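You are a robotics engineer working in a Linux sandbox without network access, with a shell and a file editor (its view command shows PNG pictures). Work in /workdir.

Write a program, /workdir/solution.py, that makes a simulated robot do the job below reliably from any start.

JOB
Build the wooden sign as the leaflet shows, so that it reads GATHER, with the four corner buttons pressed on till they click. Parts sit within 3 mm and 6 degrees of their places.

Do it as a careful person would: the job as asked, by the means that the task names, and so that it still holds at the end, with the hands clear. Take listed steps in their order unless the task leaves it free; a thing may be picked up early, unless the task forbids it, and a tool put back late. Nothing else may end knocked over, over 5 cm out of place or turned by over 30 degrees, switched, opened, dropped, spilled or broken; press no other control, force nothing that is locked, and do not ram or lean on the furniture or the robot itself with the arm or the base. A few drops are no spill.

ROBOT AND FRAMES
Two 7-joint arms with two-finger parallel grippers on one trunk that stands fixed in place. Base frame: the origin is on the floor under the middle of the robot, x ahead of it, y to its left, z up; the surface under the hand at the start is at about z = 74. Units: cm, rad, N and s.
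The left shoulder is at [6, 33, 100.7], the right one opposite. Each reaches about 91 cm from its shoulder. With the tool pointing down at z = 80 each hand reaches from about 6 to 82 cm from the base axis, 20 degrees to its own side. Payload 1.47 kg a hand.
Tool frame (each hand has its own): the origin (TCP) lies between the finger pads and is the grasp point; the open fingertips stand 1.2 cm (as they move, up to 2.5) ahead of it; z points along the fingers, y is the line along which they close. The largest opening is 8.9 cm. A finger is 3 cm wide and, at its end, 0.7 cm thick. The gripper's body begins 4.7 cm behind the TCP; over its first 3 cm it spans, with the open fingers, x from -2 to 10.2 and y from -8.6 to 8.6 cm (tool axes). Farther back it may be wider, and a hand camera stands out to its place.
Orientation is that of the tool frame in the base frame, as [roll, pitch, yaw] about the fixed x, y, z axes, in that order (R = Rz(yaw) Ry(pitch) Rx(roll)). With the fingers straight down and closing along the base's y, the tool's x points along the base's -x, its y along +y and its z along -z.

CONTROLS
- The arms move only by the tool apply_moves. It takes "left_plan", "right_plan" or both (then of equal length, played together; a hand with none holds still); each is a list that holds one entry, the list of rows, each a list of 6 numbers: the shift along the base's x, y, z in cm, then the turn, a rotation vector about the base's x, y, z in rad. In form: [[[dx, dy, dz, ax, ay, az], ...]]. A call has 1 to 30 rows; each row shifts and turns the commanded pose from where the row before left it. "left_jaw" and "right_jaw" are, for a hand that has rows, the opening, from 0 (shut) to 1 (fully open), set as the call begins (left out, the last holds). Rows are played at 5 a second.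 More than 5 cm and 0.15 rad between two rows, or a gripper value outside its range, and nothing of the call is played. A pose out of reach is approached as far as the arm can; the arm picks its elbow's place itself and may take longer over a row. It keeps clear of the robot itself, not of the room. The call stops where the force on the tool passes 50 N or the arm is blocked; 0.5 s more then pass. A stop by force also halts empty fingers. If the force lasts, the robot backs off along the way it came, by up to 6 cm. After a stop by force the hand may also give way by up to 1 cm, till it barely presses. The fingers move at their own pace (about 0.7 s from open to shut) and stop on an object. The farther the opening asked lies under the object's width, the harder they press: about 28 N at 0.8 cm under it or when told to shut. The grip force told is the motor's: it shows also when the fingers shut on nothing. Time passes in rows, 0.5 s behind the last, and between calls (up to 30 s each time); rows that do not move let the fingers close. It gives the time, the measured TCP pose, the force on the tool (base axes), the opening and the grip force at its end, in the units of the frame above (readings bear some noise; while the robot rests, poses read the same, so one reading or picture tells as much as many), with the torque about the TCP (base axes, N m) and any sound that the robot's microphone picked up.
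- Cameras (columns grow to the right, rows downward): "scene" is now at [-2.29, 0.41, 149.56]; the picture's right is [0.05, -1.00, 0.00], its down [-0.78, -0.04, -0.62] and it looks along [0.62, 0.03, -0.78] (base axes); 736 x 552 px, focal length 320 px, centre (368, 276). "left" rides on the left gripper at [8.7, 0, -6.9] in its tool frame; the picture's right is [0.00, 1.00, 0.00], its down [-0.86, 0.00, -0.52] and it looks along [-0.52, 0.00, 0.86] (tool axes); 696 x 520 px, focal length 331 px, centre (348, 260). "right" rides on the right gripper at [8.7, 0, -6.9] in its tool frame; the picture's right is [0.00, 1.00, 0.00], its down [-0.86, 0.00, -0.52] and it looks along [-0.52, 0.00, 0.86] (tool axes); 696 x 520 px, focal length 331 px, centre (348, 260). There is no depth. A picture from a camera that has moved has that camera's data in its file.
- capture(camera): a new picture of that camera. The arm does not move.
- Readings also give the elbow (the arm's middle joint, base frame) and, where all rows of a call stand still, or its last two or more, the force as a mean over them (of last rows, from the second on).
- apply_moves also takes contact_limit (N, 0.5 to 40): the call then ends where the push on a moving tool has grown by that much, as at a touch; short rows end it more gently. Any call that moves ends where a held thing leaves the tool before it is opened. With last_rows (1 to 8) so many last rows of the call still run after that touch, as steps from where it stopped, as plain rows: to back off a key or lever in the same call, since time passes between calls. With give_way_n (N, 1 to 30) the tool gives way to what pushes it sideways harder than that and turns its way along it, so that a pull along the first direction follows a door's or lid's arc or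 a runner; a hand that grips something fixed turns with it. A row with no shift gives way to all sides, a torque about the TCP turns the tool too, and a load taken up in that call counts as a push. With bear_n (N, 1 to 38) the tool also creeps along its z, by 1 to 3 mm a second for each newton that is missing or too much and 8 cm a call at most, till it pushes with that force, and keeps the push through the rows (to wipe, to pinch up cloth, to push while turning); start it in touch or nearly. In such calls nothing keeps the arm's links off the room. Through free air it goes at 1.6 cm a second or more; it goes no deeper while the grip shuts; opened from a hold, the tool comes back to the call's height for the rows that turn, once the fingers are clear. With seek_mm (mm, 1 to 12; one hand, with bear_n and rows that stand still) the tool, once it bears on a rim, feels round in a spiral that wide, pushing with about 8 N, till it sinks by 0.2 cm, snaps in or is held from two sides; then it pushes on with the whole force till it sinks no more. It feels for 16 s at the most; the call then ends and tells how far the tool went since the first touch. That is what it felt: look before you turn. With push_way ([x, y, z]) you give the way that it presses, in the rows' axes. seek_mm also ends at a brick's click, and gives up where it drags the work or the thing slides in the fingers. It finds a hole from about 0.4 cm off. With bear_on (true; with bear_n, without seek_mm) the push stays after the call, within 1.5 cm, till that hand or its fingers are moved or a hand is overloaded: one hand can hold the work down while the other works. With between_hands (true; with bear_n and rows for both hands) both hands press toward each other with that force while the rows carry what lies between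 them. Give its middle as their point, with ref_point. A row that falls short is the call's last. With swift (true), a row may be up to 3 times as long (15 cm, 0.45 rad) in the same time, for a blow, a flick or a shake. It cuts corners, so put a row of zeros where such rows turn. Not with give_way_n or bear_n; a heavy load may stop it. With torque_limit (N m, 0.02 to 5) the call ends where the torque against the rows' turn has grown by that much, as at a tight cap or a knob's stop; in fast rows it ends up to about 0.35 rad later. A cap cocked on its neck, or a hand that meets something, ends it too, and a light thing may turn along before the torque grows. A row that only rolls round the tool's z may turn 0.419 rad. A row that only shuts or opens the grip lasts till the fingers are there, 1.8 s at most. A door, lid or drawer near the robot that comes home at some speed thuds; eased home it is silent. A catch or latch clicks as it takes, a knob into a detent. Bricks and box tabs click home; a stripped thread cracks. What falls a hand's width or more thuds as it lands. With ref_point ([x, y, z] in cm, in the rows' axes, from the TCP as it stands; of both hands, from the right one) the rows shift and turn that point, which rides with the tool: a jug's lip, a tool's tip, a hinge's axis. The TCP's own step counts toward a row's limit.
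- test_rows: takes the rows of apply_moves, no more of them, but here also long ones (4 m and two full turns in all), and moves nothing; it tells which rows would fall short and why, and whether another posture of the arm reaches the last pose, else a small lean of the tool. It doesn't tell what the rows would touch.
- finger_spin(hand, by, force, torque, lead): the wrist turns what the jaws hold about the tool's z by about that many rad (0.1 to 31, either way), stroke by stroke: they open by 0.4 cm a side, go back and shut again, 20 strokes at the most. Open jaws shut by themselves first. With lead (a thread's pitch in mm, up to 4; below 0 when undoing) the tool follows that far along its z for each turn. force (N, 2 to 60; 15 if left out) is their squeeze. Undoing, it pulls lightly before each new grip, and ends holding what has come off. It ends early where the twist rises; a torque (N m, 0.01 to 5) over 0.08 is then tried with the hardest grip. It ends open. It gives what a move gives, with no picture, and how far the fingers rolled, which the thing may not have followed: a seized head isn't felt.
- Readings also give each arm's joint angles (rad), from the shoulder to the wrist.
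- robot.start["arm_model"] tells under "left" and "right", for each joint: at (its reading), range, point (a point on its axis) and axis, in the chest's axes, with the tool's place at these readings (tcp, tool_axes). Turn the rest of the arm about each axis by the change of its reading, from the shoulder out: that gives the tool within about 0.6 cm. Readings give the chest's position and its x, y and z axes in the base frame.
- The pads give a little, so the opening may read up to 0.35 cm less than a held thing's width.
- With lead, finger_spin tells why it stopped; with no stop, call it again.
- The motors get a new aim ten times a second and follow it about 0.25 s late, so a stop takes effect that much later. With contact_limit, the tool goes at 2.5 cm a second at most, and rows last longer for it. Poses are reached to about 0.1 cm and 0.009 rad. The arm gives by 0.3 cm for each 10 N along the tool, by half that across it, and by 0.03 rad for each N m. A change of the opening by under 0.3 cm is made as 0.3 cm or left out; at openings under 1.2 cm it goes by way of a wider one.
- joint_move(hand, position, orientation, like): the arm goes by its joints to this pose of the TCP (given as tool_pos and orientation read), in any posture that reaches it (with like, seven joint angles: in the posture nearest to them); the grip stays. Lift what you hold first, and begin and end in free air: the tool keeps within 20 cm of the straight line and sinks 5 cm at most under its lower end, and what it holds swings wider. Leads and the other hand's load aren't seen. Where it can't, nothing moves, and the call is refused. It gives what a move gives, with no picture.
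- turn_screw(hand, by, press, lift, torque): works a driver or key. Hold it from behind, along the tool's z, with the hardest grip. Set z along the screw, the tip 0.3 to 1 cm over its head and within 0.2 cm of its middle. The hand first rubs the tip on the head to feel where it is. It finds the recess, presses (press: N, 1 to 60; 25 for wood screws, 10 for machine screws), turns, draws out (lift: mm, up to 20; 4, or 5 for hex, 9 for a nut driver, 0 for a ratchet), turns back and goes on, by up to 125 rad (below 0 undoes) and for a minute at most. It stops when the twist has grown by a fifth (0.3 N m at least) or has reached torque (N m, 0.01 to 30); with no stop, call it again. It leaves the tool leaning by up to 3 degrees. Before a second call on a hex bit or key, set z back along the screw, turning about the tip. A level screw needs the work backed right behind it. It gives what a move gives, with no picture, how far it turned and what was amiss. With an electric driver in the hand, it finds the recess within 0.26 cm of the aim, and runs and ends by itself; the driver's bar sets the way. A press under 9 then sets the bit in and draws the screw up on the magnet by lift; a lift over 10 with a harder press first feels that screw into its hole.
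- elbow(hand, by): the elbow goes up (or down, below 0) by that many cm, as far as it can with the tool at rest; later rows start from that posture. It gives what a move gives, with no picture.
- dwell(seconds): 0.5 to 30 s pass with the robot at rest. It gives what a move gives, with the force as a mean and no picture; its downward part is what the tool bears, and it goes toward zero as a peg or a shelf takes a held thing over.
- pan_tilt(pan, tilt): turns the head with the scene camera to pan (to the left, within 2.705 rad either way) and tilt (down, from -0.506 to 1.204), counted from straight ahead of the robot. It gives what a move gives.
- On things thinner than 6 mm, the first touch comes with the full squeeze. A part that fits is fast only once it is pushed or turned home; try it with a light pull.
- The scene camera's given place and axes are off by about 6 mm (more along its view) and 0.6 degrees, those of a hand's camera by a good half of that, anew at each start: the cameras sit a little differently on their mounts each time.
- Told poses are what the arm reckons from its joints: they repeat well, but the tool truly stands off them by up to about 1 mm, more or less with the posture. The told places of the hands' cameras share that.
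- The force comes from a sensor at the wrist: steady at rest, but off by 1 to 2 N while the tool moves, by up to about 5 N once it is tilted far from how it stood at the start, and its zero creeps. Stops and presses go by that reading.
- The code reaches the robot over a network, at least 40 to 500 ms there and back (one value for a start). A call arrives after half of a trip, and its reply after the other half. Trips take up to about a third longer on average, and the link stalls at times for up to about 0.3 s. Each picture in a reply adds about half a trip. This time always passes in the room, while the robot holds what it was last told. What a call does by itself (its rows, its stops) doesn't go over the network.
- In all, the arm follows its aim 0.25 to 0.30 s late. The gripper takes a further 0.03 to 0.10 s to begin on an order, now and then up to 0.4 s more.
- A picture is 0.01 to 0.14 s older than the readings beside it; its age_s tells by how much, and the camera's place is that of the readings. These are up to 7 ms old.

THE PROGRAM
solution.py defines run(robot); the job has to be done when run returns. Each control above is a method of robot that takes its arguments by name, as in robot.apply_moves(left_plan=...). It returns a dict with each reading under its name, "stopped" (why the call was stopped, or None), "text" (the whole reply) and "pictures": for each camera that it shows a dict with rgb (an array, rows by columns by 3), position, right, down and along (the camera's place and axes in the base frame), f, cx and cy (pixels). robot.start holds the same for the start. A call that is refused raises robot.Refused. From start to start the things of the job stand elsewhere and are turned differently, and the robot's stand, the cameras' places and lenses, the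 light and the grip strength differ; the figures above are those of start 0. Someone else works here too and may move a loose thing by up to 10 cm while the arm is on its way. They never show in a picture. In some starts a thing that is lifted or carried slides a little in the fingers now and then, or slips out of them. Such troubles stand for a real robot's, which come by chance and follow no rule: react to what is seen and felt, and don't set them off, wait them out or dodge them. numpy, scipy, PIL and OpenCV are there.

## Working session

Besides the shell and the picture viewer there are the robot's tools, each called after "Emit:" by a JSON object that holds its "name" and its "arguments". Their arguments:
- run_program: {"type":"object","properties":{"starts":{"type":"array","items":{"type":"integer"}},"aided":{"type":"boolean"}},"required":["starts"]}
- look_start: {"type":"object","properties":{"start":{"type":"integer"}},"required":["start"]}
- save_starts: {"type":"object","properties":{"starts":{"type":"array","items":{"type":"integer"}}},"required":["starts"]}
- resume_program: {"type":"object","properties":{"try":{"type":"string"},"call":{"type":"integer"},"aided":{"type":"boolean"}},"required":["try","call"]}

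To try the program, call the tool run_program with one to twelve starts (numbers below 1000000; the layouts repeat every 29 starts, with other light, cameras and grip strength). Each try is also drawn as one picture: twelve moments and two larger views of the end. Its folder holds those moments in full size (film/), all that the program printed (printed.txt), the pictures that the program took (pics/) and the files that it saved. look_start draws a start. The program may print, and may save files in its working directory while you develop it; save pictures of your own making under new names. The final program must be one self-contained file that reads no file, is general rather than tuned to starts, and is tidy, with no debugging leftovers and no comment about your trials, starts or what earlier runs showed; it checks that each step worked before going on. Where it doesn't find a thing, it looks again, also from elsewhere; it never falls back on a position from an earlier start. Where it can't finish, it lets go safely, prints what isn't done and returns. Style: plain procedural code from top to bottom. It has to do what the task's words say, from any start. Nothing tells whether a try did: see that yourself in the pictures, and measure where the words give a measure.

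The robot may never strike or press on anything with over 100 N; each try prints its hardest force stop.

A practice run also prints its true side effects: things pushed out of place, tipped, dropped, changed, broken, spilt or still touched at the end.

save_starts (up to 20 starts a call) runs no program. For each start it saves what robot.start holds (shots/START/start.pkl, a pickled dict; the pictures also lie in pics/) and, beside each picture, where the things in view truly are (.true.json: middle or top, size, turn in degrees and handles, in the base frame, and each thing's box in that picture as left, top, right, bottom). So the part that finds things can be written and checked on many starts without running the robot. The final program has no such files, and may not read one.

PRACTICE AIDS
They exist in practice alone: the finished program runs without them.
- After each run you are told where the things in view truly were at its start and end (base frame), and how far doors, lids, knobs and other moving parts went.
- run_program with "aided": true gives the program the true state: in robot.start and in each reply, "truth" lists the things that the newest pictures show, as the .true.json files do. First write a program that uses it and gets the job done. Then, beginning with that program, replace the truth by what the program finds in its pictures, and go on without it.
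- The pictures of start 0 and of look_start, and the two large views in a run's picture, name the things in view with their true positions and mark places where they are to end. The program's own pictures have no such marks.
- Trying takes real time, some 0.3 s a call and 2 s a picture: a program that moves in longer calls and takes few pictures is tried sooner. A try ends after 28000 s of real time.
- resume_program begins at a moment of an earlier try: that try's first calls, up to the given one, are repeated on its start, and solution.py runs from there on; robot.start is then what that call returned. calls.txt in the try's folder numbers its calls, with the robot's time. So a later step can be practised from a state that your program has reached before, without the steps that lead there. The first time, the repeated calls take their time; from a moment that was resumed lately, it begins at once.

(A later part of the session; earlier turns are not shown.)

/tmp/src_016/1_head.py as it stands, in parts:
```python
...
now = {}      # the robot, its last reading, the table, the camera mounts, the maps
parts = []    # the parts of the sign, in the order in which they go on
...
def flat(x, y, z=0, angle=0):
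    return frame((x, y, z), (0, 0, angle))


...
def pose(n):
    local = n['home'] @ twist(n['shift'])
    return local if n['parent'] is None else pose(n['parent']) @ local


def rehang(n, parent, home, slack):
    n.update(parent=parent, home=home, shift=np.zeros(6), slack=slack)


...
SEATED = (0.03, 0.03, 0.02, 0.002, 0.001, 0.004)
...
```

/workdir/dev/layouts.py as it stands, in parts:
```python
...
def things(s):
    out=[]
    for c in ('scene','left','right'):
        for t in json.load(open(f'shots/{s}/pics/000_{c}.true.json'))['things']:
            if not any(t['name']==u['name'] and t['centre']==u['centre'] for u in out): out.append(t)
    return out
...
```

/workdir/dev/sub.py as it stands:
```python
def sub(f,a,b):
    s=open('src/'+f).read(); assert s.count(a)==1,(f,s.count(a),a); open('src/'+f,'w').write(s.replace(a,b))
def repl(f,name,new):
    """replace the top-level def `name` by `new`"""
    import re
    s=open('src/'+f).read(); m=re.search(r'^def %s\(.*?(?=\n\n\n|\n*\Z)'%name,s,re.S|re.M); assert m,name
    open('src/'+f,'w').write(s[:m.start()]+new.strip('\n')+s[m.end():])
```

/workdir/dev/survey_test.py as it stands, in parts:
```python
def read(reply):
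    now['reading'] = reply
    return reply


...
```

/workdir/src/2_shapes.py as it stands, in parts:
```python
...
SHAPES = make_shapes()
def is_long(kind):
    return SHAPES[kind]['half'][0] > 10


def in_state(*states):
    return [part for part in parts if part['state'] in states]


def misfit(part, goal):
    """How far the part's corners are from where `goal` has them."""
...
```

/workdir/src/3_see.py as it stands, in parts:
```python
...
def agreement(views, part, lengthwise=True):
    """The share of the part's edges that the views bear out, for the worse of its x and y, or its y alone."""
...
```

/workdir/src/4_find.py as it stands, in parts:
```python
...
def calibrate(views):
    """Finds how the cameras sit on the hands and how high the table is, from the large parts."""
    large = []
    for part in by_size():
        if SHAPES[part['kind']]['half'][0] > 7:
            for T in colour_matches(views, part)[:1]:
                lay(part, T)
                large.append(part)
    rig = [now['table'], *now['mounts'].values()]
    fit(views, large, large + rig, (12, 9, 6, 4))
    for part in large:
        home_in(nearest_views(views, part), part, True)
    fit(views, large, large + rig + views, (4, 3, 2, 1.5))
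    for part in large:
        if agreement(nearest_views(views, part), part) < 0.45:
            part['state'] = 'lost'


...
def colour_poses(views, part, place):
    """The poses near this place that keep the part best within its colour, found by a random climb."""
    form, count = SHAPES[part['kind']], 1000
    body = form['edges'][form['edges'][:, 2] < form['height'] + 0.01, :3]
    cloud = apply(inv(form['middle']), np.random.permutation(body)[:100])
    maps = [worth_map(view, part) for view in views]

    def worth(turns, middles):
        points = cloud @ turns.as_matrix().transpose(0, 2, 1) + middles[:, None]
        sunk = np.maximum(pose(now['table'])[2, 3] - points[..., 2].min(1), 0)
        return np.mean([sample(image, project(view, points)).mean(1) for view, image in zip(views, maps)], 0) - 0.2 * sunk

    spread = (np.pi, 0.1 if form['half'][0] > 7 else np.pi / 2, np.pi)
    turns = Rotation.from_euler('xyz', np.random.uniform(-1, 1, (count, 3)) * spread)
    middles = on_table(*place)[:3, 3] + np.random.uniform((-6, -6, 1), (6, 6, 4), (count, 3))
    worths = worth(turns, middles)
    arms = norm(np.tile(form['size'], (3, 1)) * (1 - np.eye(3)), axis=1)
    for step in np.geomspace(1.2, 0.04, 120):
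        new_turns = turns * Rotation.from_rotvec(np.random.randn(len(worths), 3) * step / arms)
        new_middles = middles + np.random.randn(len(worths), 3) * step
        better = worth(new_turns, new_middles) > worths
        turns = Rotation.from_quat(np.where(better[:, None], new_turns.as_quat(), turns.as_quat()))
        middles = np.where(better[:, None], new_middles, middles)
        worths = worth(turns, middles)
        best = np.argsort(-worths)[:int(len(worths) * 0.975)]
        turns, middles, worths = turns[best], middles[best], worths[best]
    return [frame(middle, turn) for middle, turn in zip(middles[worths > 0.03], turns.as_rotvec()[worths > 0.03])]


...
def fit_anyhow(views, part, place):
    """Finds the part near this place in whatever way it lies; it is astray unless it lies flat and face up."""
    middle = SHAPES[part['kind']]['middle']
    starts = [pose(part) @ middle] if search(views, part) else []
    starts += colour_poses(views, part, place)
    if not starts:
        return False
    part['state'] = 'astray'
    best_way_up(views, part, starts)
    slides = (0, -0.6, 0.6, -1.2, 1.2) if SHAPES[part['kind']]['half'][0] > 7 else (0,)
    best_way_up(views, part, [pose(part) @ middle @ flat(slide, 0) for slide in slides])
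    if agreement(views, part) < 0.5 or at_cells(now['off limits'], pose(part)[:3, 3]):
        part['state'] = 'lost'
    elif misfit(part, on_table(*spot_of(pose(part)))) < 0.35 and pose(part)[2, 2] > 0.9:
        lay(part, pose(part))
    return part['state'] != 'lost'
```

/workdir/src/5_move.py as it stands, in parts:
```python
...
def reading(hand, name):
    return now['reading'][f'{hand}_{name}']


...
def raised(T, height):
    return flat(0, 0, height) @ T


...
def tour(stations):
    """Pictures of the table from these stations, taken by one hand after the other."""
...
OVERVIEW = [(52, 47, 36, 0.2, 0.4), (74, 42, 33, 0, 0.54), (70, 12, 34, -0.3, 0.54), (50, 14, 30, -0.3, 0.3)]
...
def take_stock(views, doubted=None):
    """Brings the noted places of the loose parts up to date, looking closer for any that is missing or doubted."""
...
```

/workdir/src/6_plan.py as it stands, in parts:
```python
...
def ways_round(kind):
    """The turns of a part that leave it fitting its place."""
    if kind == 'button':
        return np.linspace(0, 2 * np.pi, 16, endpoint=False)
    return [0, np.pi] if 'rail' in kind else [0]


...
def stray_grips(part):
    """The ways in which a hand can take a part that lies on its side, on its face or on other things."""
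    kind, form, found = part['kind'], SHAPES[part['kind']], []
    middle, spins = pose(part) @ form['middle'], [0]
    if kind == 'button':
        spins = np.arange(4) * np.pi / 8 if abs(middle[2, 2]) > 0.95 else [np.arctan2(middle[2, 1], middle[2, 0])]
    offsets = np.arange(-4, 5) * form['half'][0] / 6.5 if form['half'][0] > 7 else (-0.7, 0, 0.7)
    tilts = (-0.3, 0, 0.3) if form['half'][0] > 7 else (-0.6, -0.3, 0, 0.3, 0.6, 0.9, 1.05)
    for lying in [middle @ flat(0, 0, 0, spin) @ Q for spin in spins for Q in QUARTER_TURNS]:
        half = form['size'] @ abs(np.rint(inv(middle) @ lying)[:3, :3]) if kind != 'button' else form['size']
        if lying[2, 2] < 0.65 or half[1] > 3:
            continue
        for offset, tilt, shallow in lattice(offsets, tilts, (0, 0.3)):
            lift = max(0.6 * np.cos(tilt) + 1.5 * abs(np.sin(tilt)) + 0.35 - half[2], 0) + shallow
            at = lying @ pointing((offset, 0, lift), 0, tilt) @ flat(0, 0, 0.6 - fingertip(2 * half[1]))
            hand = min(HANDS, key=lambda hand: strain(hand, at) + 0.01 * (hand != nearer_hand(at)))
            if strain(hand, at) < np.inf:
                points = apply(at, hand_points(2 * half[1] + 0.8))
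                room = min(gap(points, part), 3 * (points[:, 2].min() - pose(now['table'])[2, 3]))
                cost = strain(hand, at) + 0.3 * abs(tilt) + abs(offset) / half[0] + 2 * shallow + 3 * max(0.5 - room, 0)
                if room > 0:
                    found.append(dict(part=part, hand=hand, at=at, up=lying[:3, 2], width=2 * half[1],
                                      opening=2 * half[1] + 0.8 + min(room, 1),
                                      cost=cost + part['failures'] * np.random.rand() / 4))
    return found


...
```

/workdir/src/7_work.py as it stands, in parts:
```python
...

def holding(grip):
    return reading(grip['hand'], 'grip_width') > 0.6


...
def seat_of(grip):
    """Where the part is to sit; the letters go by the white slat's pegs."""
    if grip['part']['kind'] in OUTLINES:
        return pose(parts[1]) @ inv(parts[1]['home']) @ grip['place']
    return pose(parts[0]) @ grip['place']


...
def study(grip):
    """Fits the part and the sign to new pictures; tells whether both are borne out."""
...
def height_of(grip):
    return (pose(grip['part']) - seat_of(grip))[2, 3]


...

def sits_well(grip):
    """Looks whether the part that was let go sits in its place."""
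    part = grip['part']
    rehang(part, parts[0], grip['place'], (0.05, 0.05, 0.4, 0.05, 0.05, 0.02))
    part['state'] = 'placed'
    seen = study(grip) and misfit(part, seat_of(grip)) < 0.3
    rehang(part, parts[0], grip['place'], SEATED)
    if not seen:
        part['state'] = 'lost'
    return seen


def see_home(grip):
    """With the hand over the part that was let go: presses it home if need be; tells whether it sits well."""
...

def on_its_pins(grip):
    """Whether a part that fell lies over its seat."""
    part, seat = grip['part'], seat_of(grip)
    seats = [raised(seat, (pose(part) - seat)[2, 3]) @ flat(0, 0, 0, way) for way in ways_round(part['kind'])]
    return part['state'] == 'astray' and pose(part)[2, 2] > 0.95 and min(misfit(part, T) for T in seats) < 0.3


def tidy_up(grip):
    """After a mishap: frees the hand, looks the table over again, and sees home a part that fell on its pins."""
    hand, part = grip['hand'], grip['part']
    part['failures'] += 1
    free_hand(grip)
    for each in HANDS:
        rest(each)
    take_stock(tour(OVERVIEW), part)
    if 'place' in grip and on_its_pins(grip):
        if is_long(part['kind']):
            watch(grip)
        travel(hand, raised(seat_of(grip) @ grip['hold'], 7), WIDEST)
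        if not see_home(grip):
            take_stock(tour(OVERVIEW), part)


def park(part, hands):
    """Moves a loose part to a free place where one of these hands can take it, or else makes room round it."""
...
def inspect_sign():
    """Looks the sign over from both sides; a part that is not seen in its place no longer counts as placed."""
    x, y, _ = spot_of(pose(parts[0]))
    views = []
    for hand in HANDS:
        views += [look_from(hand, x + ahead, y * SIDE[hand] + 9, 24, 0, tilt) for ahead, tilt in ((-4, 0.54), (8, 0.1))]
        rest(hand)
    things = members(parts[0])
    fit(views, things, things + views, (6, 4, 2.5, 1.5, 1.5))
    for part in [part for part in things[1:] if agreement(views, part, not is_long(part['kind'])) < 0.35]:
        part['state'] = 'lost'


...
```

View /tmp/o.png

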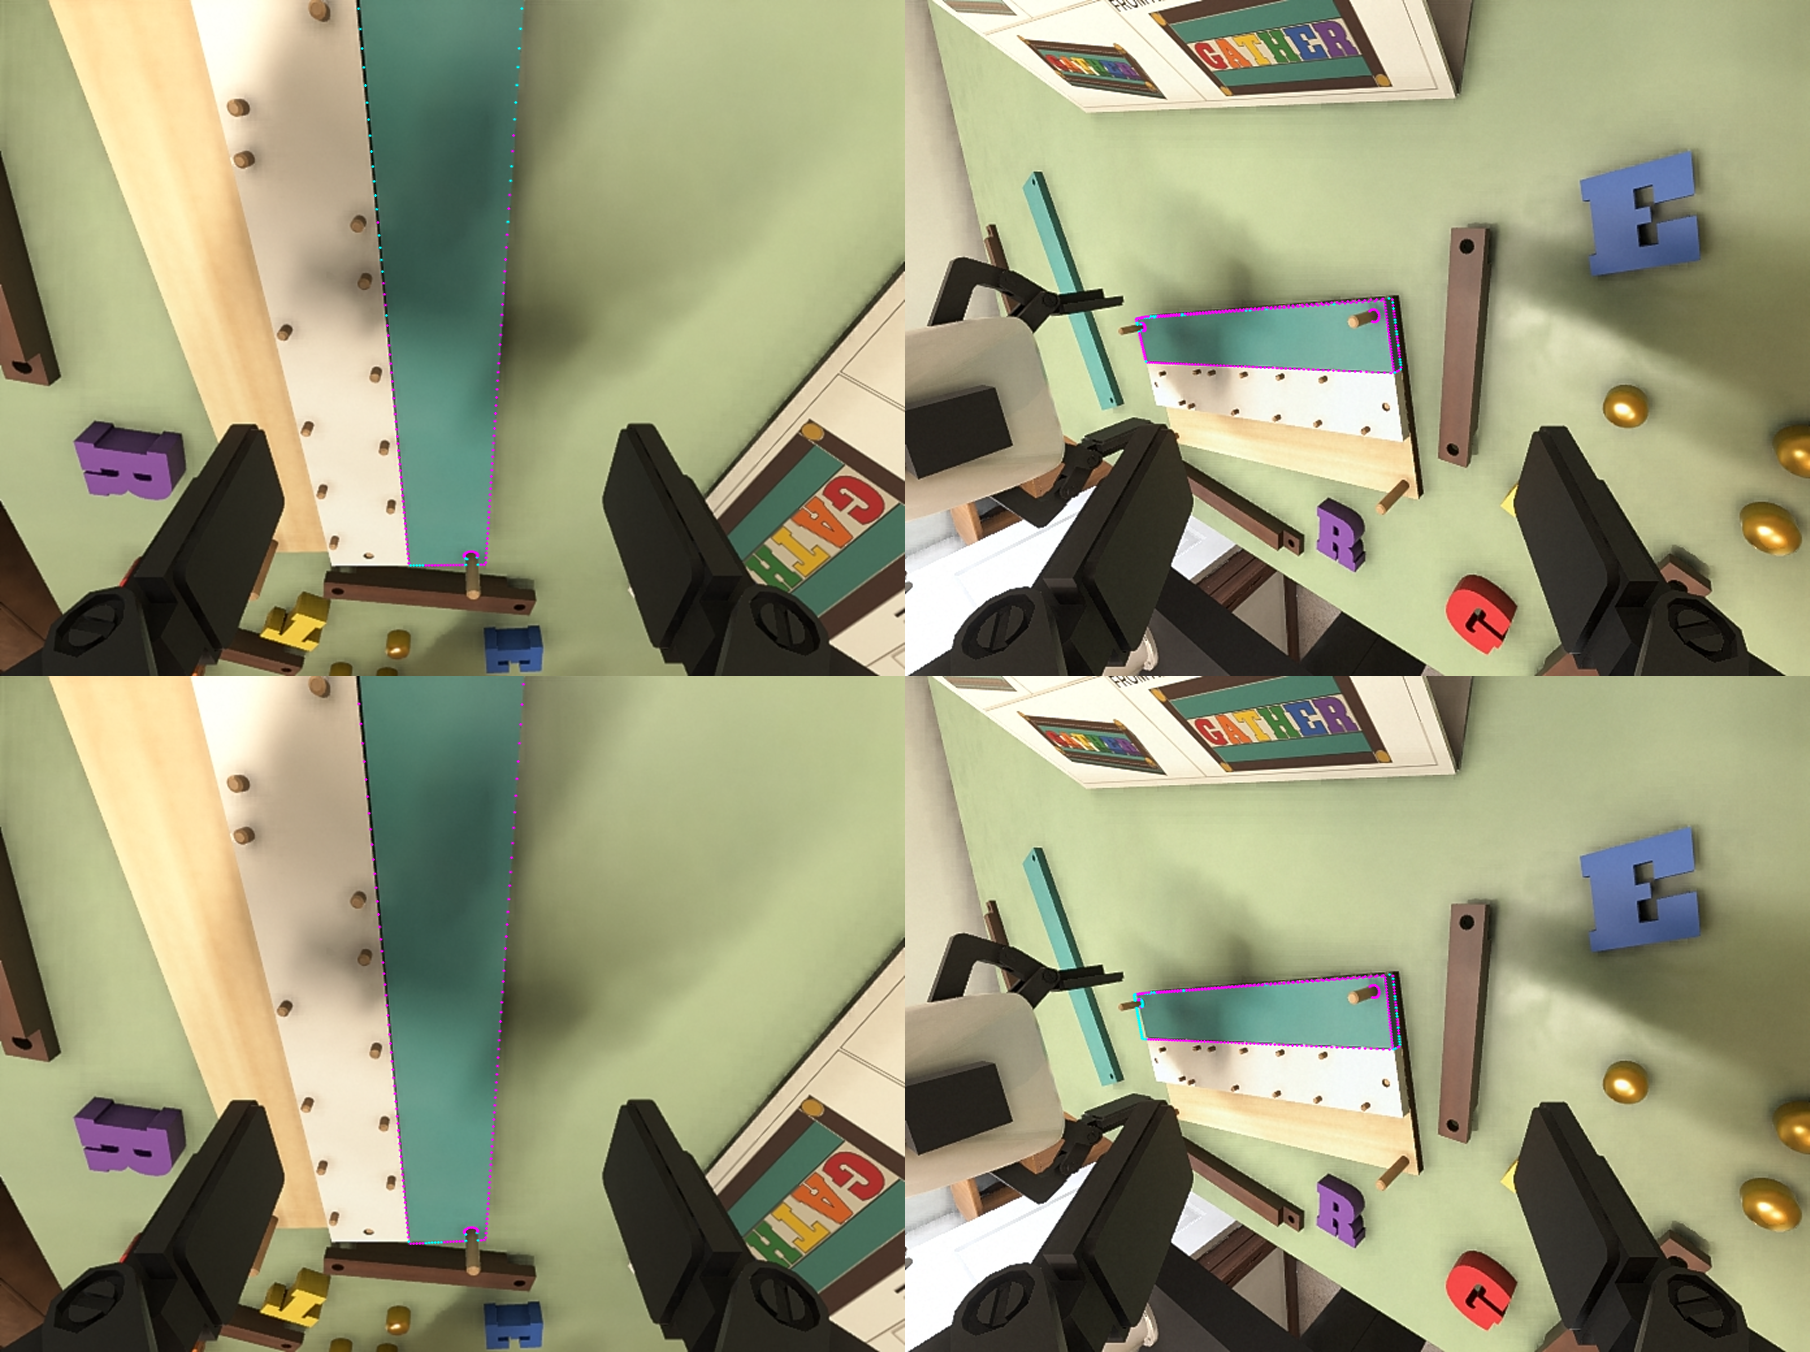

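```bash
cd /workdir && grep -v "SOUND\|  jaw\|home_in.*v \[.*,.*\]" runs/018_start12/dbg.txt | awk '/SLIP \[.white/{f=1} f' | cut -c1-230 | head -24; echo; grep -B9 -A6 "SINK FAILED" runs/018_start61/dbg.txt | cut -c1-230; echo; grep -B6 -A3 "PICK FAILED button" runs/018_start8/dbg.txt runs/018_start27/dbg.txt | cut -c1-230
```

```text
  376 #183   SLIP ['white slat'] [58.0, 3.98, 79.8]
  376 #183   play left 1 [ 0.1    0.     0.    -0.     0.009  0.   ] {} z 79.8 F [0.2, -0.2, -0.5] T [0.05, 0.01, 0.02] w 1.36 stopped in row 3 (left hand): the held thing left the tool; the commanded p
  376 #185   study False v [52, 53] err [-0.113  0.09   2.174] [-1.44  0.89  0.53] inhand [-0.08   0.011  0.012] [-0.78  0.54  0.19] agree 0.05 0.87 sign [ 57.839   4.025 -89.971]
  376 #185   put_on white slat False
  376 #185 TIDY white slat held
  382 #187   put_down white slat False
  422 #212   search white slat False [56.145  4.039 -1.566]
  449 #222   search white slat False [56.145  4.039 -1.566]
  449 #222   EXAMINED white slat astray v [62, 63, 64, 65] mid [57.697  3.985 75.856] up [ 0.003 -0.028  1.   ] agree 0.95 []
  449 #222 RIGHTING white slat left at [57.704  3.926 77.965] z [-0.003  0.028 -1.   ] goal [72.003 15.    76.62 ] z [-0.001  0.    -1.   ] tip 2 -> 0 cost 0.0
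  480 #224   play left 6 [ 0.002 -0.104 -8.016  0.005 -0.005 -0.007] {'contact_limit': 12} z 80.37 F [0.1, 0.1, 0.1] T [0.0, 0.01, 0.01] w 6.67 
  483 #225   play left 9 [-0.006  0.126 -2.405 -0.005  0.004 -0.   ] {'contact_limit': 12} z 77.97 F [0.1, 0.0, 0.0] T [0.02, 0.0, 0.01] w 6.67 
  489 #228   SLIP [] [57.67, 3.95, 85.97]
  489 #228   play left 11 [0. 0. 8. 0. 0. 0.] {} z 85.97 F [0.0, -0.1, -0.1] T [0.03, -0.01, 0.01] w 0.16 stopped in row 13 (left hand): the held thing left the tool; the commanded 
  495 #231   play left 6 [ 0.024 -0.096  3.999 -0.     0.     0.   ] {'contact_limit': 12} z 90.04 F [0.1, -0.2, -0.2] T [0.05, 0.0, 0.01] w 6.71 
  522 #243   search white slat False [57.601  3.985 -1.557]
  522 #243   EXAMINED white slat astray v [66, 67, 68, 69] mid [58.375  3.954 76.139] up [0.319 0.004 0.948] agree 0.90 []
  522 #243 RIGHTING white slat left at [59.145  3.964 78.423] z [-0.319 -0.004 -0.948] goal [65.003 48.    76.931] z [-0.001  0.    -1.   ] tip 19 -> 0 cost 0.7
  552 #245   play left 6 [ 0.034  0.084 -8.018 -0.006  0.001 -0.003] {'contact_limit': 12} z 80.78 F [0.1, -0.2, 0.0] T [0.05, 0.01, 0.0] w 6.67 
  555 #246   play left 9 [-0.805 -0.056 -2.357  0.001  0.001 -0.003] {'contact_limit': 12} z 78.42 F [0.4, -0.1, -0.1] T [0.02, 0.06, 0.01] w 6.67 
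  574 #253   play left 20 [ 0.  0. -8.  0.  0.  0.] {'contact_limit': 12} z 76.92 F [0.1, 0.1, -1.0] T [0.02, 0.01, 0.02] w 4.95 
  579 #256   play left 6 [-0.001  0.002  4.    -0.     0.     0.   ] {'contact_limit': 12} z 80.92 F [0.4, -0.1, -0.1] T [0.05, 0.05, 0.0] w 6.75 
  610 #269   search white slat True [65.109 47.964 -2.755]
  610 #269   EXAMINED white slat loose v [70, 71, 72, 73] mid [65.108 47.962 74.52 ] up [ 0.001 -0.     1.   ] agree 0.90 []

  740 #414   play right 7 [ 0.   0.  -2.1  0.   0.   0. ] {'contact_limit': 12} z 76.86 F [-0.4, 0.2, 0.1] T [-0.04, -0.07, 0.0] w 3.15 
  743 #416   jaw right 0 1.99
  745 #417   picked short rail 1.99 [-0.286, -0.037, 0.393, 2.522, 0.019, 0.648, 1.794]
  751 #420   study True v [122] err [ 0.035 -0.031  4.258] [-0.2  -0.02  0.26] inhand [-0.011 -0.     0.017] [-0.05 -0.06 -0.11] agree 0.82 0.81 sign [ 59.05   -4.187 -89.766]
  753 #422   study True v [123] err [0.023 0.001 3.003] [-0.17  0.02  0.34] inhand [-0.017  0.002  0.025] [-0.01 -0.01 -0.09] agree 0.86 0.85 sign [ 59.077  -4.19  -89.829]
  755 #424   study True v [124] err [ 0.025 -0.021  3.004] [-0.16  0.01 -0.23] inhand [-0.014  0.002  0.021] [-0.   -0.04 -0.07] agree 0.86 0.83 sign [ 59.059  -4.19  -89.752]
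  757 #426   study True v [125] err [-0.009 -0.024  2.118] [-0.13  0.06 -0.21] inhand [-0.019  0.002  0.027] [ 0.02 -0.   -0.07] agree 0.82 0.86 sign [ 59.053  -4.185 -89.761]
  770 #428   play right 56 [ 0.   0.  -2.2  0.   0.   0. ] {'contact_limit': 12} z 79.03 F [-3.1, -0.3, 7.5] T [-0.01, 0.33, 0.02] w 1.99 
  770 #429   study True v [126] err [ 0.06  -0.022  0.429] [-0.37 -3.42 -0.3 ] inhand [0.038 0.013 0.145] [-0.25 -3.02  0.07] agree 0.81 0.87 sign [ 59.089  -4.177 -89.814]
  770 #429   SINK FAILED short rail
  774 #431   study True v [127] err [ 0.039 -0.024  2.576] [-0.52 -2.81 -0.36] inhand [0.025 0.009 0.171] [-0.45 -2.94  0.08] agree 0.85 0.89 sign [ 59.057  -4.176 -89.802]
  776 #433   study True v [128] err [ 0.027 -0.009  2.96 ] [-0.05 -0.13  0.34] inhand [0.025 0.009 0.171] [-0.44 -2.94  0.07] agree 0.82 0.88 sign [ 59.047  -4.172 -89.819]
  778 #435   study True v [129] err [ 0.034 -0.029  2.939] [-0.05 -0.11 -0.16] inhand [0.025 0.009 0.171] [-0.43 -2.92  0.07] agree 0.82 0.91 sign [ 59.056  -4.191 -89.826]
  780 #437   study True v [130] err [-0.    -0.029  2.221] [-0.01 -0.08 -0.13] inhand [0.023 0.009 0.174] [-0.41 -2.92  0.06] agree 0.85 0.92 sign [ 59.058  -4.191 -89.87 ]
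  781 #439   study True v [131] err [-0.    -0.02   2.085] [ 0.02 -0.15 -0.14] inhand [0.025 0.01  0.173] [-0.37 -2.97  0.07] agree 0.85 0.90 sign [ 59.068  -4.172 -89.855]
  783 #441   study True v [132] err [-0.008 -0.017  2.181] [-0.05 -0.1  -0.15] inhand [0.022 0.008 0.174] [-0.43 -2.92  0.07] agree 0.83 0.90 sign [ 59.04   -4.179 -89.843]

runs/018_start8/dbg.txt-  808 #438   SOUND heard: snap []
runs/018_start8/dbg.txt-  812 #438   play right 12 [ 0.   0.  -1.1  0.   0.   0. ] {'contact_limit': 30} z 80.33 F [-4.3, -4.8, 10.2] T [-0.1, 0.08, -0.01] w 1.94 
runs/018_start8/dbg.txt-  820 #444   study True v [134] err [ 0.002 -0.02   0.062] [ 0.13 -0.34 -0.01] inhand [ 0.002 -0.02   0.062] [ 0.13 -0.34 -0.01] agree 0.62 0.86 sign [ 57.234  -2.055 -89.909]
runs/018_start8/dbg.txt-  820 #444   put_on button True
runs/018_start8/dbg.txt-  826 #446 PICK button left [ 45.727 -20.661   0.195] hold [0.    0.    2.998] tilt 0.00 askew False cost 0.0 0.0 open 3.2 False 0
runs/018_start8/dbg.txt-  831 #448   home_in button v [135] 0.53 [ 45.767 -20.639  -0.055]
runs/018_start8/dbg.txt:  834 #450 PICK FAILED button 3.17 [0.684, 0.932, 0.393, 1.23, -0.363, 1.047, -0.515]
runs/018_start8/dbg.txt-  834 #450 TIDY button loose
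runs/018_start8/dbg.txt-  873 #475   home_in button v [144, 141, 137] 0.03 [ 46.17  -21.78   -0.087]
runs/018_start8/dbg.txt-  873 #475   search button True [ 43.025 -11.397   0.22 ]
--
runs/018_start27/dbg.txt-  221 #98   play right 15 [ 0.   0.  -5.6  0.   0.   0. ] {'contact_limit': 12} z 77.44 F [-0.1, 0.2, 0.2] T [-0.02, 0.01, 0.0] w 4.59 
runs/018_start27/dbg.txt-  223 #99   play right 7 [ 0.   0.  -0.7  0.   0.   0. ] {'contact_limit': 6.0} z 76.76 F [-0.1, 0.1, -0.1] T [0.01, -0.01, -0.01] w 4.59 
runs/018_start27/dbg.txt-  230 #105   home_in A v [24] 0.91 [ 55.081 -41.031   1.437]
runs/018_start27/dbg.txt-  230 #105   put_down A True
runs/018_start27/dbg.txt-  236 #107 PICK button right [ 62.618 -20.334   0.169] hold [0.    0.    2.998] tilt 0.00 askew False cost 0.0 0.0 open 3.2 [ 69.    -28.      0.131] None
runs/018_start27/dbg.txt-  239 #109   home_in button v [25] 0.72 [ 62.632 -20.253   0.468]
runs/018_start27/dbg.txt:  242 #111 PICK FAILED button 3.19 [-0.007, 0.606, 0.258, 1.761, -0.192, 0.798, 1.442]
runs/018_start27/dbg.txt-  242 #111 TIDY button loose
runs/018_start27/dbg.txt-  279 #136   home_in button v [34, 33, 31] 0.00 [ 63.311 -20.785   0.47 ]
runs/018_start27/dbg.txt-  279 #136   search button True [ 62.853 -26.864   0.347]
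```

```bash
cd /workdir && python - <<'E'
exec(open('dev/sub.py').read())
repl('7_work.py','holding','''def holding(grip):
    return reading(grip['hand'], 'grip_width') > 0.6 and 'left the tool' not in (now['reading']['stopped'] or '')
''')
repl('7_work.py','sits_well','''def note_placed(grip, slack=SEATED):
    rehang(grip['part'], parts[0], grip['place'], slack)
    grip['part']['state'] = 'placed'


def sits_well(grip):
    """Looks whether the part that was let go sits in its place."""
    note_placed(grip, (0.05, 0.05, 0.4, 0.05, 0.05, 0.02))
    seen = study(grip) and misfit(grip['part'], seat_of(grip)) < 0.3
    note_placed(grip)
    if not seen:
        grip['part']['state'] = 'lost'
    return seen
''')
repl('7_work.py','on_its_pins','''def on_its_pins(grip):
    """Whether a part that was examined lies straight over its seat."""
    part, seat = grip['part'], seat_of(grip)
    seats = [raised(seat, height_of(grip)) @ flat(0, 0, 0, way) for way in ways_round(part['kind'])]
    return part['state'] == 'astray' and pose(part)[2, 2] > 0.95 and min(misfit(part, T) for T in seats) < 0.3
''')
sub('7_work.py',"""        if not see_home(grip):
            take_stock(tour(OVERVIEW), part)
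""","""        if not see_home(grip):
            take_stock(tour(OVERVIEW), part)
        if on_its_pins(grip) and height_of(grip) < 0.2:
            note_placed(grip)
""")
sub('7_work.py',"""    for part in [part for part in things[1:] if agreement(views, part, not is_long(part['kind'])) < 0.35]:
        part['state'] = 'lost'
""","""    missing = [part for part in things[1:] if agreement(views, part, is_small(part['kind'])) < 0.4]
    for part in missing:
        part['state'] = 'lost'
""")
sub('2_shapes.py',"""def in_state(""","""def is_small(kind):
    return SHAPES[kind]['half'][0] < 3


def in_state(""")
sub('4_find.py',"""        if SHAPES[part['kind']]['half'][0] > 7:
""","""        if not is_small(part['kind']):
""")
sub('4_find.py',"""0.1 if form['half'][0] > 7 else np.pi / 2""","""np.pi / 2 if is_small(part['kind']) else 0.1""")
sub('4_find.py',"""slides = (0, -0.6, 0.6, -1.2, 1.2) if SHAPES[part['kind']]['half'][0] > 7 else (0,)""","""slides = (0,) if is_small(part['kind']) else (0, -0.6, 0.6, -1.2, 1.2)""")
sub('6_plan.py',"""    offsets = np.arange(-4, 5) * form['half'][0] / 6.5 if form['half'][0] > 7 else (-0.7, 0, 0.7)
    tilts = (-0.3, 0, 0.3) if form['half'][0] > 7 else (-0.6, -0.3, 0, 0.3, 0.6, 0.9, 1.05)
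""","""    offsets = (-0.7, 0, 0.7) if is_small(kind) else np.arange(-4, 5) * form['half'][0] / 6.5
    tilts = (-0.6, -0.3, 0, 0.3, 0.6, 0.9, 1.05) if is_small(kind) else (-0.3, 0, 0.3)
""")
E
sh dev/mk.sh; grep -n "#33[34]\|#351\|#376\|#386" runs/018_start65/calls.txt | head; sed -n 330,336p runs/018_start65/calls.txt | cut -c1-150
```

```text
1773 solution.py
330 756.2 s apply_moves
331 757.8 s apply_moves
332 759.2 s apply_moves
333 759.5 s capture
334 760.2 s capture
335 762.4 s apply_moves
336 764.4 s apply_moves
```

Emit:
{"name": "run_program", "arguments": {"starts": [65,45,49,50,52,54,57,75]}}

```text
start 65: the program ran to its end; ended at 2667 s after 1196 calls; force stops 0; side effects: none; picture: runs/019_start65/film.png
truly, at the start (base frame, cm): sign backer middle [68.7, 7.6, 76.2], turned -101.0 degrees; teal slat middle [57.9, 29.8, 74.5], turned 0.0 degrees; long frame rail middle [45.8, 9.0, 74.8], turned -94.0 degrees; short frame rail middle [72.6, -14.4, 74.8], turned 73.0 degrees; teal slat middle [66.6, 49.9, 74.5], turned 17.0 degrees; long frame rail middle [53.1, 9.6, 74.8], turned -83.0 degrees; short frame rail middle [67.3, -21.9, 74.8], turned -90.0 degrees; red letter middle [48.2, -24.4, 74.8], turned -109.0 degrees; orange letter middle [55.0, -18.5, 74.8], turned 84.0 degrees; yellow letter middle [58.0, -27.8, 74.8], turned 155.0 degrees; green letter middle [50.8, -47.7, 74.8], turned 106.0 degrees; blue letter middle [75.4, -29.9, 74.8], turned -76.0 degrees; purple letter middle [48.8, -12.1, 74.8], turned -93.0 degrees; white slat middle [59.2, 37.6, 74.8], turned 4.0 degrees; gold corner button middle [61.4, -37.3, 74.8], turned -79.0 degrees; gold corner button middle [65.9, -30.8, 74.8], turned 153.0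 degrees
truly, at the end (base frame, cm): sign backer middle [60.6, -1.9, 76.2], turned -79.0 degrees; teal slat middle [65.6, -1.0, 75.4], turned 101.0 degrees; long frame rail middle [67.0, -0.7, 76.7], turned 101.0 degrees; short frame rail middle [57.8, 12.8, 76.7], turned 100.0 degrees; teal slat middle [55.7, -2.8, 75.4], turned -79.0 degrees; long frame rail middle [54.2, -3.1, 76.7], turned -79.0 degrees; short frame rail middle [63.3, -16.6, 76.7], turned -80.0 degrees; red letter middle [58.5, 9.4, 76.7], turned -79.0 degrees; orange letter middle [59.4, 4.9, 76.7], turned -79.0 degrees; yellow letter middle [60.2, 0.4, 76.7], turned -79.0 degrees; green letter middle [61.0, -4.1, 76.7], turned -79.0 degrees; blue letter middle [61.8, -8.7, 76.7], turned -79.0 degrees; purple letter middle [62.7, -13.2, 76.7], turned -79.0 degrees; white slat middle [60.6, -1.9, 75.7], turned -79.0 degrees; gold corner button middle [69.7, -15.5, 78.4], turned -81.0 degrees; gold corner button middle [51.5, 11.6, 78.4], turned -173.0 degrees
The sign is built and reads GATHER.
  NOT SEATED teal slat
  PRESS teal slat -10 8
  TRAVEL SHORT left [ 66.964 -10.872  83.224] [-0.904  4.042  0.706] [ 0.    -0.005  0.   ] [0.616, 1.243, -0.
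  PRESS teal slat 10 8
  PRESS teal slat 0 8
  NOT SEATED teal slat
  put_on teal slat False
TIDY teal slat lost
  NOT SEATED teal slat
  PRESS teal slat -10 8
placed 17 pics 332 cpu 284

start 45: the program ran to its end; ended at 1242 s after 786 calls; force stops 0; side effects: none; picture: runs/019_start45/film.png
truly, at the start (base frame, cm): sign backer middle [65.7, 3.3, 76.2], turned -91.0 degrees; teal slat middle [60.2, 24.5, 74.5], turned 0.0 degrees; long frame rail middle [44.4, 1.9, 74.8], turned -92.0 degrees; short frame rail middle [73.0, -20.2, 74.8], turned -108.0 degrees; teal slat middle [64.1, 43.3, 74.5], turned -16.0 degrees; long frame rail middle [49.0, 1.7, 74.8], turned -88.0 degrees; short frame rail middle [73.3, -32.5, 74.8], turned 39.0 degrees; red letter middle [78.3, -7.9, 74.8], turned 41.0 degrees; orange letter middle [54.9, -22.8, 74.8], turned -95.0 degrees; yellow letter middle [58.3, -39.4, 74.8], turned 165.0 degrees; green letter middle [57.3, -30.4, 74.8], turned 110.0 degrees; blue letter middle [44.8, -45.5, 74.8], turned -141.0 degrees; purple letter middle [45.0, -34.1, 74.8], turned -114.0 degrees; white slat middle [57.6, 31.3, 74.8], turned -1.0 degrees; gold corner button middle [51.3, -31.1, 74.8], turned -178.0 degrees; gold corner button middle [41.1, -18.9, 74.8], turned 92.0 degrees
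truly, at the end (base frame, cm): sign backer middle [60.2, -2.1, 76.2], turned -90.0 degrees; teal slat middle [65.1, -2.0, 75.4], turned 90.0 degrees; long frame rail middle [66.7, -2.0, 76.7], turned 90.0 degrees; short frame rail middle [60.2, -17.1, 76.7], turned -90.0 degrees; teal slat middle [55.2, -2.1, 75.4], turned -90.0 degrees; long frame rail middle [53.6, -2.1, 76.7], turned -90.0 degrees; short frame rail middle [60.1, 12.9, 76.7], turned 90.0 degrees; red letter middle [60.1, 9.4, 76.7], turned -90.0 degrees; orange letter middle [60.1, 4.8, 76.7], turned -90.0 degrees; yellow letter middle [60.2, 0.2, 76.7], turned -90.0 degrees; green letter middle [60.2, -4.4, 76.7], turned -90.0 degrees; blue letter middle [60.1, -9.0, 76.7], turned -90.0 degrees; purple letter middle [60.2, -13.6, 76.7], turned -89.0 degrees; white slat middle [60.1, -2.1, 75.7], turned -90.0 degrees; gold corner button middle [66.6, 13.0, 78.4], turned -41.0 degrees; gold corner button middle [53.6, 12.9, 78.4], turned 60.0 degrees
The sign is built and reads GATHER.
PICK FAILED short rail 3.15 [0.141, 0.953, 0.077, 1.129, -0.072, 1.063, 0.541]
TIDY short rail loose
  SINK FAILED button
placed 17 pics 236 cpu 103

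start 49: the program ran to its end; ended at 1452 s after 889 calls; force stops 0; side effects: none; picture: runs/019_start49/film.png
truly, at the start (base frame, cm): sign backer middle [68.4, 1.5, 76.2], turned -86.0 degrees; teal slat middle [74.1, 26.7, 74.5], turned -10.0 degrees; long frame rail middle [51.3, 6.4, 74.8], turned -91.0 degrees; short frame rail middle [65.6, -24.4, 74.8], turned -107.0 degrees; teal slat middle [73.1, 51.2, 74.5], turned 175.0 degrees; long frame rail middle [55.7, 0.1, 74.8], turned -90.0 degrees; short frame rail middle [84.0, -22.9, 74.8], turned -13.0 degrees; red letter middle [76.6, -36.1, 74.8], turned 166.0 degrees; orange letter middle [52.3, -22.6, 74.8], turned -83.0 degrees; yellow letter middle [84.3, -35.5, 74.8], turned 120.0 degrees; green letter middle [55.4, -36.6, 74.8], turned 21.0 degrees; blue letter middle [75.7, -51.0, 74.8], turned 179.0 degrees; purple letter middle [47.1, -29.7, 74.8], turned -154.0 degrees; white slat middle [76.1, 37.5, 74.8], turned -5.0 degrees; gold corner button middle [76.9, -27.6, 74.8], turned -178.0 degrees; gold corner button middle [59.8, -43.0, 74.8], turned -97.0 degrees
truly, at the end (base frame, cm): sign backer middle [56.2, 0.2, 76.2], turned -80.0 degrees; teal slat middle [51.3, -0.6, 75.4], turned -80.0 degrees; long frame rail middle [49.7, -0.9, 76.7], turned 100.0 degrees; short frame rail middle [53.4, 15.0, 76.7], turned -80.0 degrees; teal slat middle [61.1, 1.2, 75.4], turned 101.0 degrees; long frame rail middle [62.6, 1.4, 76.7], turned 100.0 degrees; short frame rail middle [59.0, -14.5, 76.7], turned 100.0 degrees; red letter middle [54.1, 11.5, 76.7], turned -79.0 degrees; orange letter middle [55.0, 7.0, 76.7], turned -79.0 degrees; yellow letter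 middle [55.8, 2.5, 76.7], turned -79.0 degrees; green letter middle [56.7, -2.1, 76.7], turned -79.0 degrees; blue letter middle [57.4, -6.6, 76.7], turned -79.0 degrees; purple letter middle [58.3, -11.1, 76.7], turned -79.0 degrees; white slat middle [56.2, 0.2, 75.7], turned -79.0 degrees; gold corner button middle [52.5, -15.7, 78.4], turned 2.0 degrees; gold corner button middle [47.1, 13.8, 78.4], turned -82.0 degrees
The sign is built and reads GATHER.
  SLIP ['teal slat'] [71.12, 51.37, 82.9]
PICK FAILED teal slat 1.83 [-0.182, 0.876, -0.155, 1.154, 0.136, 1.119, -0.436]
TIDY teal slat held
  SINK FAILED short rail
  SLIP ['button'] [59.72, -16.36, 83.44]
  TRAVEL SHORT right [59.67  16.046 83.489] [  0.05  -32.406  -0.049] [ 0.002  0.    -0.624] [0.176, 0.379, 0.
  put_on button False
TIDY button held
placed 17 pics 269 cpu 118

start 50: the program ran to its end; ended at 1302 s after 773 calls; force stops 0; side effects: none; picture: runs/019_start50/film.png
truly, at the start (base frame, cm): sign backer middle [67.9, 1.7, 76.2], turned -91.0 degrees; teal slat middle [61.9, 22.4, 74.5], turned 1.0 degrees; long frame rail middle [47.0, 1.4, 74.8], turned -91.0 degrees; short frame rail middle [69.7, -18.2, 74.8], turned -86.0 degrees; teal slat middle [65.9, 46.4, 74.5], turned -15.0 degrees; long frame rail middle [53.6, -3.4, 74.8], turned -95.0 degrees; short frame rail middle [79.4, -25.2, 74.8], turned 71.0 degrees; red letter middle [77.8, -33.9, 74.8], turned 15.0 degrees; orange letter middle [46.4, -20.8, 74.8], turned -21.0 degrees; yellow letter middle [63.8, -51.6, 74.8], turned -81.0 degrees; green letter middle [67.5, -35.6, 74.8], turned -29.0 degrees; blue letter middle [54.6, -37.6, 74.8], turned 98.0 degrees; purple letter middle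 [48.3, -28.0, 74.8], turned -75.0 degrees; white slat middle [64.9, 33.0, 74.8], turned -4.0 degrees; gold corner button middle [61.1, -39.8, 74.8], turned -28.0 degrees; gold corner button middle [53.3, -44.6, 74.8], turned 132.0 degrees
truly, at the end (base frame, cm): sign backer middle [49.4, -0.4, 76.2], turned -89.0 degrees; teal slat middle [54.4, -0.4, 75.4], turned 91.0 degrees; long frame rail middle [55.9, -0.4, 76.7], turned 91.0 degrees; short frame rail middle [49.3, 14.5, 76.7], turned -90.0 degrees; teal slat middle [44.4, -0.5, 75.4], turned -89.0 degrees; long frame rail middle [42.8, -0.5, 76.7], turned -89.0 degrees; short frame rail middle [49.6, -15.4, 76.7], turned 90.0 degrees; red letter middle [49.3, 11.0, 76.7], turned -89.0 degrees; orange letter middle [49.4, 6.4, 76.7], turned -90.0 degrees; yellow letter middle [49.4, 1.8, 76.7], turned -89.0 degrees; green letter middle [49.5, -2.8, 76.7], turned -89.0 degrees; blue letter middle [49.5, -7.4, 76.7], turned -89.0 degrees; purple letter middle [49.6, -11.9, 76.7], turned -89.0 degrees; white slat middle [49.4, -0.5, 75.7], turned -89.0 degrees; gold corner button middle [43.0, -15.5, 78.4], turned -52.0 degrees; gold corner button middle [55.8, 14.6, 78.4], turned 142.0 degrees
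The sign is built and reads GATHER.
PICK FAILED G 5.8 [-0.01, 0.894, -0.026, 1.302, 0.141, 0.71, -0.38]
TIDY G loose
placed 17 pics 234 cpu 100

start 52: the program ran to its end; ended at 1781 s after 928 calls; force stops 0; side effects: none; picture: runs/019_start52/film.png
truly, at the start (base frame, cm): sign backer middle [65.1, -1.4, 76.2], turned -90.0 degrees; teal slat middle [60.2, 22.2, 74.5], turned -1.0 degrees; long frame rail middle [45.5, 1.0, 74.8], turned -90.0 degrees; short frame rail middle [65.0, -21.7, 74.8], turned -88.0 degrees; teal slat middle [61.5, 44.6, 74.5], turned -163.0 degrees; long frame rail middle [41.1, -0.7, 74.8], turned -91.0 degrees; short frame rail middle [74.3, -27.6, 74.8], turned -80.0 degrees; red letter middle [45.6, -36.4, 74.8], turned 149.0 degrees; orange letter middle [53.3, -37.0, 74.8], turned 52.0 degrees; yellow letter middle [49.3, -27.8, 74.8], turned 117.0 degrees; green letter middle [82.9, -35.9, 74.8], turned 15.0 degrees; blue letter middle [68.7, -42.3, 74.8], turned 147.0 degrees; purple letter middle [52.9, -44.8, 74.8], turned -125.0 degrees; white slat middle [61.4, 32.2, 74.8], turned 4.0 degrees; gold corner button middle [77.5, 2.4, 74.8], turned 9.0 degrees; gold corner button middle [48.3, -19.0, 74.8], turned -110.0 degrees
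truly, at the end (base frame, cm): sign backer middle [56.3, -0.1, 76.2], turned -89.0 degrees; teal slat middle [61.3, 0.0, 75.4], turned 91.0 degrees; long frame rail middle [49.8, -0.2, 76.7], turned -89.0 degrees; short frame rail middle [56.1, 14.9, 76.7], turned -89.0 degrees; teal slat middle [51.3, -0.2, 75.4], turned -89.0 degrees; long frame rail middle [62.8, 0.1, 76.7], turned 91.0 degrees; short frame rail middle [56.6, -15.1, 76.7], turned -89.0 degrees; red letter middle [56.1, 11.3, 76.7], turned -89.0 degrees; orange letter middle [56.2, 6.8, 76.7], turned -89.0 degrees; yellow letter middle [56.3, 2.2, 76.7], turned -89.0 degrees; green letter middle [56.4, -2.4, 76.7], turned -89.0 degrees; blue letter middle [56.5, -7.1, 76.7], turned -89.0 degrees; purple letter middle [56.5, -11.7, 76.7], turned -89.0 degrees; white slat middle [56.3, -0.1, 75.7], turned -89.0 degrees; gold corner button middle [63.0, -15.0, 78.4], turned -23.0 degrees; gold corner button middle [62.6, 15.0, 78.4], turned 95.0 degrees
The sign is built and reads GATHER.
  SLIP ['short rail'] [72.3, -27.82, 82.52]
PICK FAILED short rail 0.0 [0.084, 0.822, -0.003, 1.248, -0.005, 1.068, -0.098]
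TIDY short rail held
  SLIP ['button'] [72.75, -20.91, 83.64]
  TRAVEL SHORT right [ 63.59 -20.84  83.71] [ 9.16 -0.07 -0.07] [-0.001 -0.004  0.002] [0.264, 0.623, -0.052, 
  put_on button False
TIDY button held
  put_on button False
TIDY button held
  put_on G False
placed 17 pics 281 cpu 155

start 54: the program ran to its end; ended at 1534 s after 917 calls; force stops 0; side effects: none; picture: runs/019_start54/film.png
truly, at the start (base frame, cm): sign backer middle [64.0, 5.0, 76.2], turned -93.0 degrees; teal slat middle [57.9, 30.5, 74.5], turned 0.0 degrees; long frame rail middle [44.5, 9.1, 74.8], turned -89.0 degrees; short frame rail middle [77.5, -1.8, 74.8], turned -16.0 degrees; teal slat middle [59.6, 52.0, 74.5], turned 20.0 degrees; long frame rail middle [52.6, 9.6, 74.8], turned -89.0 degrees; short frame rail middle [62.0, -23.3, 74.8], turned -82.0 degrees; red letter middle [81.1, -33.6, 74.8], turned -128.0 degrees; orange letter middle [43.8, -42.8, 74.8], turned -60.0 degrees; yellow letter middle [53.9, -16.5, 74.8], turned 170.0 degrees; green letter middle [59.4, -29.5, 74.8], turned 13.0 degrees; blue letter middle [46.6, -15.8, 74.8], turned -112.0 degrees; purple letter middle [49.7, -31.6, 74.8], turned -163.0 degrees; white slat middle [71.4, 39.4, 74.8], turned -3.0 degrees; gold corner button middle [69.6, -33.2, 74.8], turned -156.0 degrees; gold corner button middle [74.3, -16.5, 74.8], turned -128.0 degrees
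truly, at the end (base frame, cm): sign backer middle [58.4, -4.0, 76.2], turned -79.0 degrees; teal slat middle [53.5, -4.9, 75.4], turned -79.0 degrees; long frame rail middle [52.0, -5.2, 76.7], turned 101.0 degrees; short frame rail middle [61.2, -18.7, 76.7], turned -79.0 degrees; teal slat middle [63.4, -3.1, 75.4], turned 101.0 degrees; long frame rail middle [64.8, -2.8, 76.7], turned 101.0 degrees; short frame rail middle [55.6, 10.7, 76.7], turned -79.0 degrees; red letter middle [56.3, 7.3, 76.7], turned -79.0 degrees; orange letter middle [57.2, 2.7, 76.7], turned -79.0 degrees; yellow letter middle [58.0, -1.8, 76.7], turned -79.0 degrees; green letter middle [58.9, -6.2, 76.7], turned -79.0 degrees; blue letter middle [59.8, -10.8, 76.7], turned -79.0 degrees; purple letter middle [60.6, -15.3, 76.7], turned -79.0 degrees; white slat middle [58.5, -4.0, 75.7], turned -79.0 degrees; gold corner button middle [49.2, 9.5, 78.4], turned -167.0 degrees; gold corner button middle [54.8, -20.0, 78.4], turned -151.0 degrees
The sign is built and reads GATHER.
PICK FAILED teal slat 6.16 [0.056, 0.489, -0.01, 1.96, 0.007, 0.689, 0.037]
TIDY teal slat loose
  NOT SEATED teal slat
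  PRESS teal slat -10 8
  TRAVEL SHORT left [ 64.955 -12.932  83.25 ] [-0.825  3.522  0.5  ] [ 0.003  0.    -0.   ] [0.654, 1.299, -0.
  PRESS teal slat 10 8
  PRESS teal slat 0 8
  NOT SEATED teal slat
  put_on teal slat False
TIDY teal slat lost
placed 17 pics 278 cpu 156

start 57: the program ran to its end; ended at 1564 s after 821 calls; force stops 0; side effects: none; picture: runs/019_start57/film.png
truly, at the start (base frame, cm): sign backer middle [68.8, 1.1, 76.2], turned -87.0 degrees; teal slat middle [62.0, 24.0, 74.5], turned 6.0 degrees; long frame rail middle [52.7, 1.4, 74.8], turned -91.0 degrees; short frame rail middle [70.1, -20.6, 74.8], turned -84.0 degrees; teal slat middle [69.6, 49.2, 74.5], turned 4.0 degrees; long frame rail middle [57.5, -0.9, 74.8], turned -92.0 degrees; short frame rail middle [72.0, -26.0, 74.8], turned -90.0 degrees; red letter middle [68.6, -47.5, 74.8], turned 9.0 degrees; orange letter middle [57.8, -26.4, 74.8], turned 42.0 degrees; yellow letter middle [88.1, -32.2, 74.8], turned -40.0 degrees; green letter middle [52.2, -36.6, 74.8], turned -101.0 degrees; blue letter middle [68.7, -33.2, 74.8], turned 75.0 degrees; purple letter middle [51.2, -44.7, 74.8], turned -50.0 degrees; white slat middle [76.3, 35.2, 74.8], turned 1.0 degrees; gold corner button middle [58.7, -35.8, 74.8], turned -76.0 degrees; gold corner button middle [69.3, -41.0, 74.8], turned 178.0 degrees
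truly, at the end (base frame, cm): sign backer middle [55.1, -8.0, 76.2], turned -89.0 degrees; teal slat middle [50.1, -8.0, 75.4], turned -89.0 degrees; long frame rail middle [61.7, -7.9, 76.7], turned -89.0 degrees; short frame rail middle [54.9, 7.0, 76.7], turned -89.0 degrees; teal slat middle [60.1, -7.9, 75.4], turned 91.0 degrees; long frame rail middle [48.6, -8.0, 76.7], turned 91.0 degrees; short frame rail middle [55.3, -23.0, 76.7], turned -89.0 degrees; red letter middle [55.0, 3.5, 76.7], turned -89.0 degrees; orange letter middle [55.1, -1.1, 76.7], turned -89.0 degrees; yellow letter middle [55.1, -5.7, 76.7], turned -89.0 degrees; green letter middle [55.2, -10.3, 76.7], turned -89.0 degrees; blue letter middle [55.2, -14.9, 76.7], turned -89.0 degrees; purple letter middle [55.3, -19.5, 76.7], turned -89.0 degrees; white slat middle [55.1, -8.0, 75.7], turned -89.0 degrees; gold corner button middle [48.5, 7.0, 78.4], turned -79.0 degrees; gold corner button middle [61.5, 7.1, 78.4], turned 130.0 degrees
The sign is built and reads GATHER.

placed 17 pics 246 cpu 92

start 75: the program ran to its end; ended at 1461 s after 875 calls; force stops 0; side effects: none; picture: runs/019_start75/film.png
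truly, at the start (base frame, cm): sign backer middle [63.3, 17.2, 76.2], turned -84.0 degrees; teal slat middle [66.3, 42.4, 74.5], turned 9.0 degrees; long frame rail middle [46.7, 19.2, 74.8], turned -93.0 degrees; short frame rail middle [59.3, -11.5, 74.8], turned 3.0 degrees; teal slat middle [66.3, 63.5, 74.5], turned 177.0 degrees; long frame rail middle [51.7, 16.0, 74.8], turned -90.0 degrees; short frame rail middle [63.6, -23.4, 74.8], turned 91.0 degrees; red letter middle [77.6, -9.3, 74.8], turned 33.0 degrees; orange letter middle [61.1, -30.7, 74.8], turned 162.0 degrees; yellow letter middle [48.2, -23.4, 74.8], turned -138.0 degrees; green letter middle [43.4, -13.1, 74.8], turned 29.0 degrees; blue letter middle [77.5, 9.6, 74.8], turned -111.0 degrees; purple letter middle [52.4, -9.1, 74.8], turned -54.0 degrees; white slat middle [57.4, 54.0, 74.8], turned -5.0 degrees; gold corner button middle [43.5, -1.8, 74.8], turned 36.0 degrees; gold corner button middle [46.7, -35.0, 74.8], turned 106.0 degrees
truly, at the end (base frame, cm): sign backer middle [58.1, -3.9, 76.2], turned -90.0 degrees; teal slat middle [53.1, -3.9, 75.4], turned -90.0 degrees; long frame rail middle [64.6, -4.0, 76.7], turned 90.0 degrees; short frame rail middle [58.2, 11.1, 76.7], turned -91.0 degrees; teal slat middle [63.1, -4.0, 75.4], turned 90.0 degrees; long frame rail middle [51.6, -3.8, 76.7], turned -90.0 degrees; short frame rail middle [58.0, -18.9, 76.7], turned 89.0 degrees; red letter middle [58.2, 7.6, 76.7], turned -90.0 degrees; orange letter middle [58.1, 3.0, 76.7], turned -90.0 degrees; yellow letter middle [58.2, -1.6, 76.7], turned -90.0 degrees; green letter middle [58.1, -6.1, 76.7], turned -90.0 degrees; blue letter middle [58.0, -10.7, 76.7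], turned -90.0 degrees; purple letter middle [58.1, -15.4, 76.7], turned -90.0 degrees; white slat middle [58.1, -3.9, 75.7], turned -90.0 degrees; gold corner button middle [64.7, 11.0, 78.4], turned 42.0 degrees; gold corner button middle [51.5, -18.9, 78.4], turned 97.0 degrees
The sign is built and reads GATHER.
  NOT SEATED teal slat
  PRESS teal slat -10 8
  TRAVEL SHORT left [ 62.967 -14.023  83.275] [-0.087  2.853  0.455] [-0.001  0.002 -0.001] [0.63, 1.258, 0.13
  PRESS teal slat 10 8
  PRESS teal slat 0 8
  NOT SEATED teal slat
  put_on teal slat False
TIDY teal slat lost
  NOT SEATED teal slat
  PRESS teal slat -10 8
placed 17 pics 261 cpu 121
```

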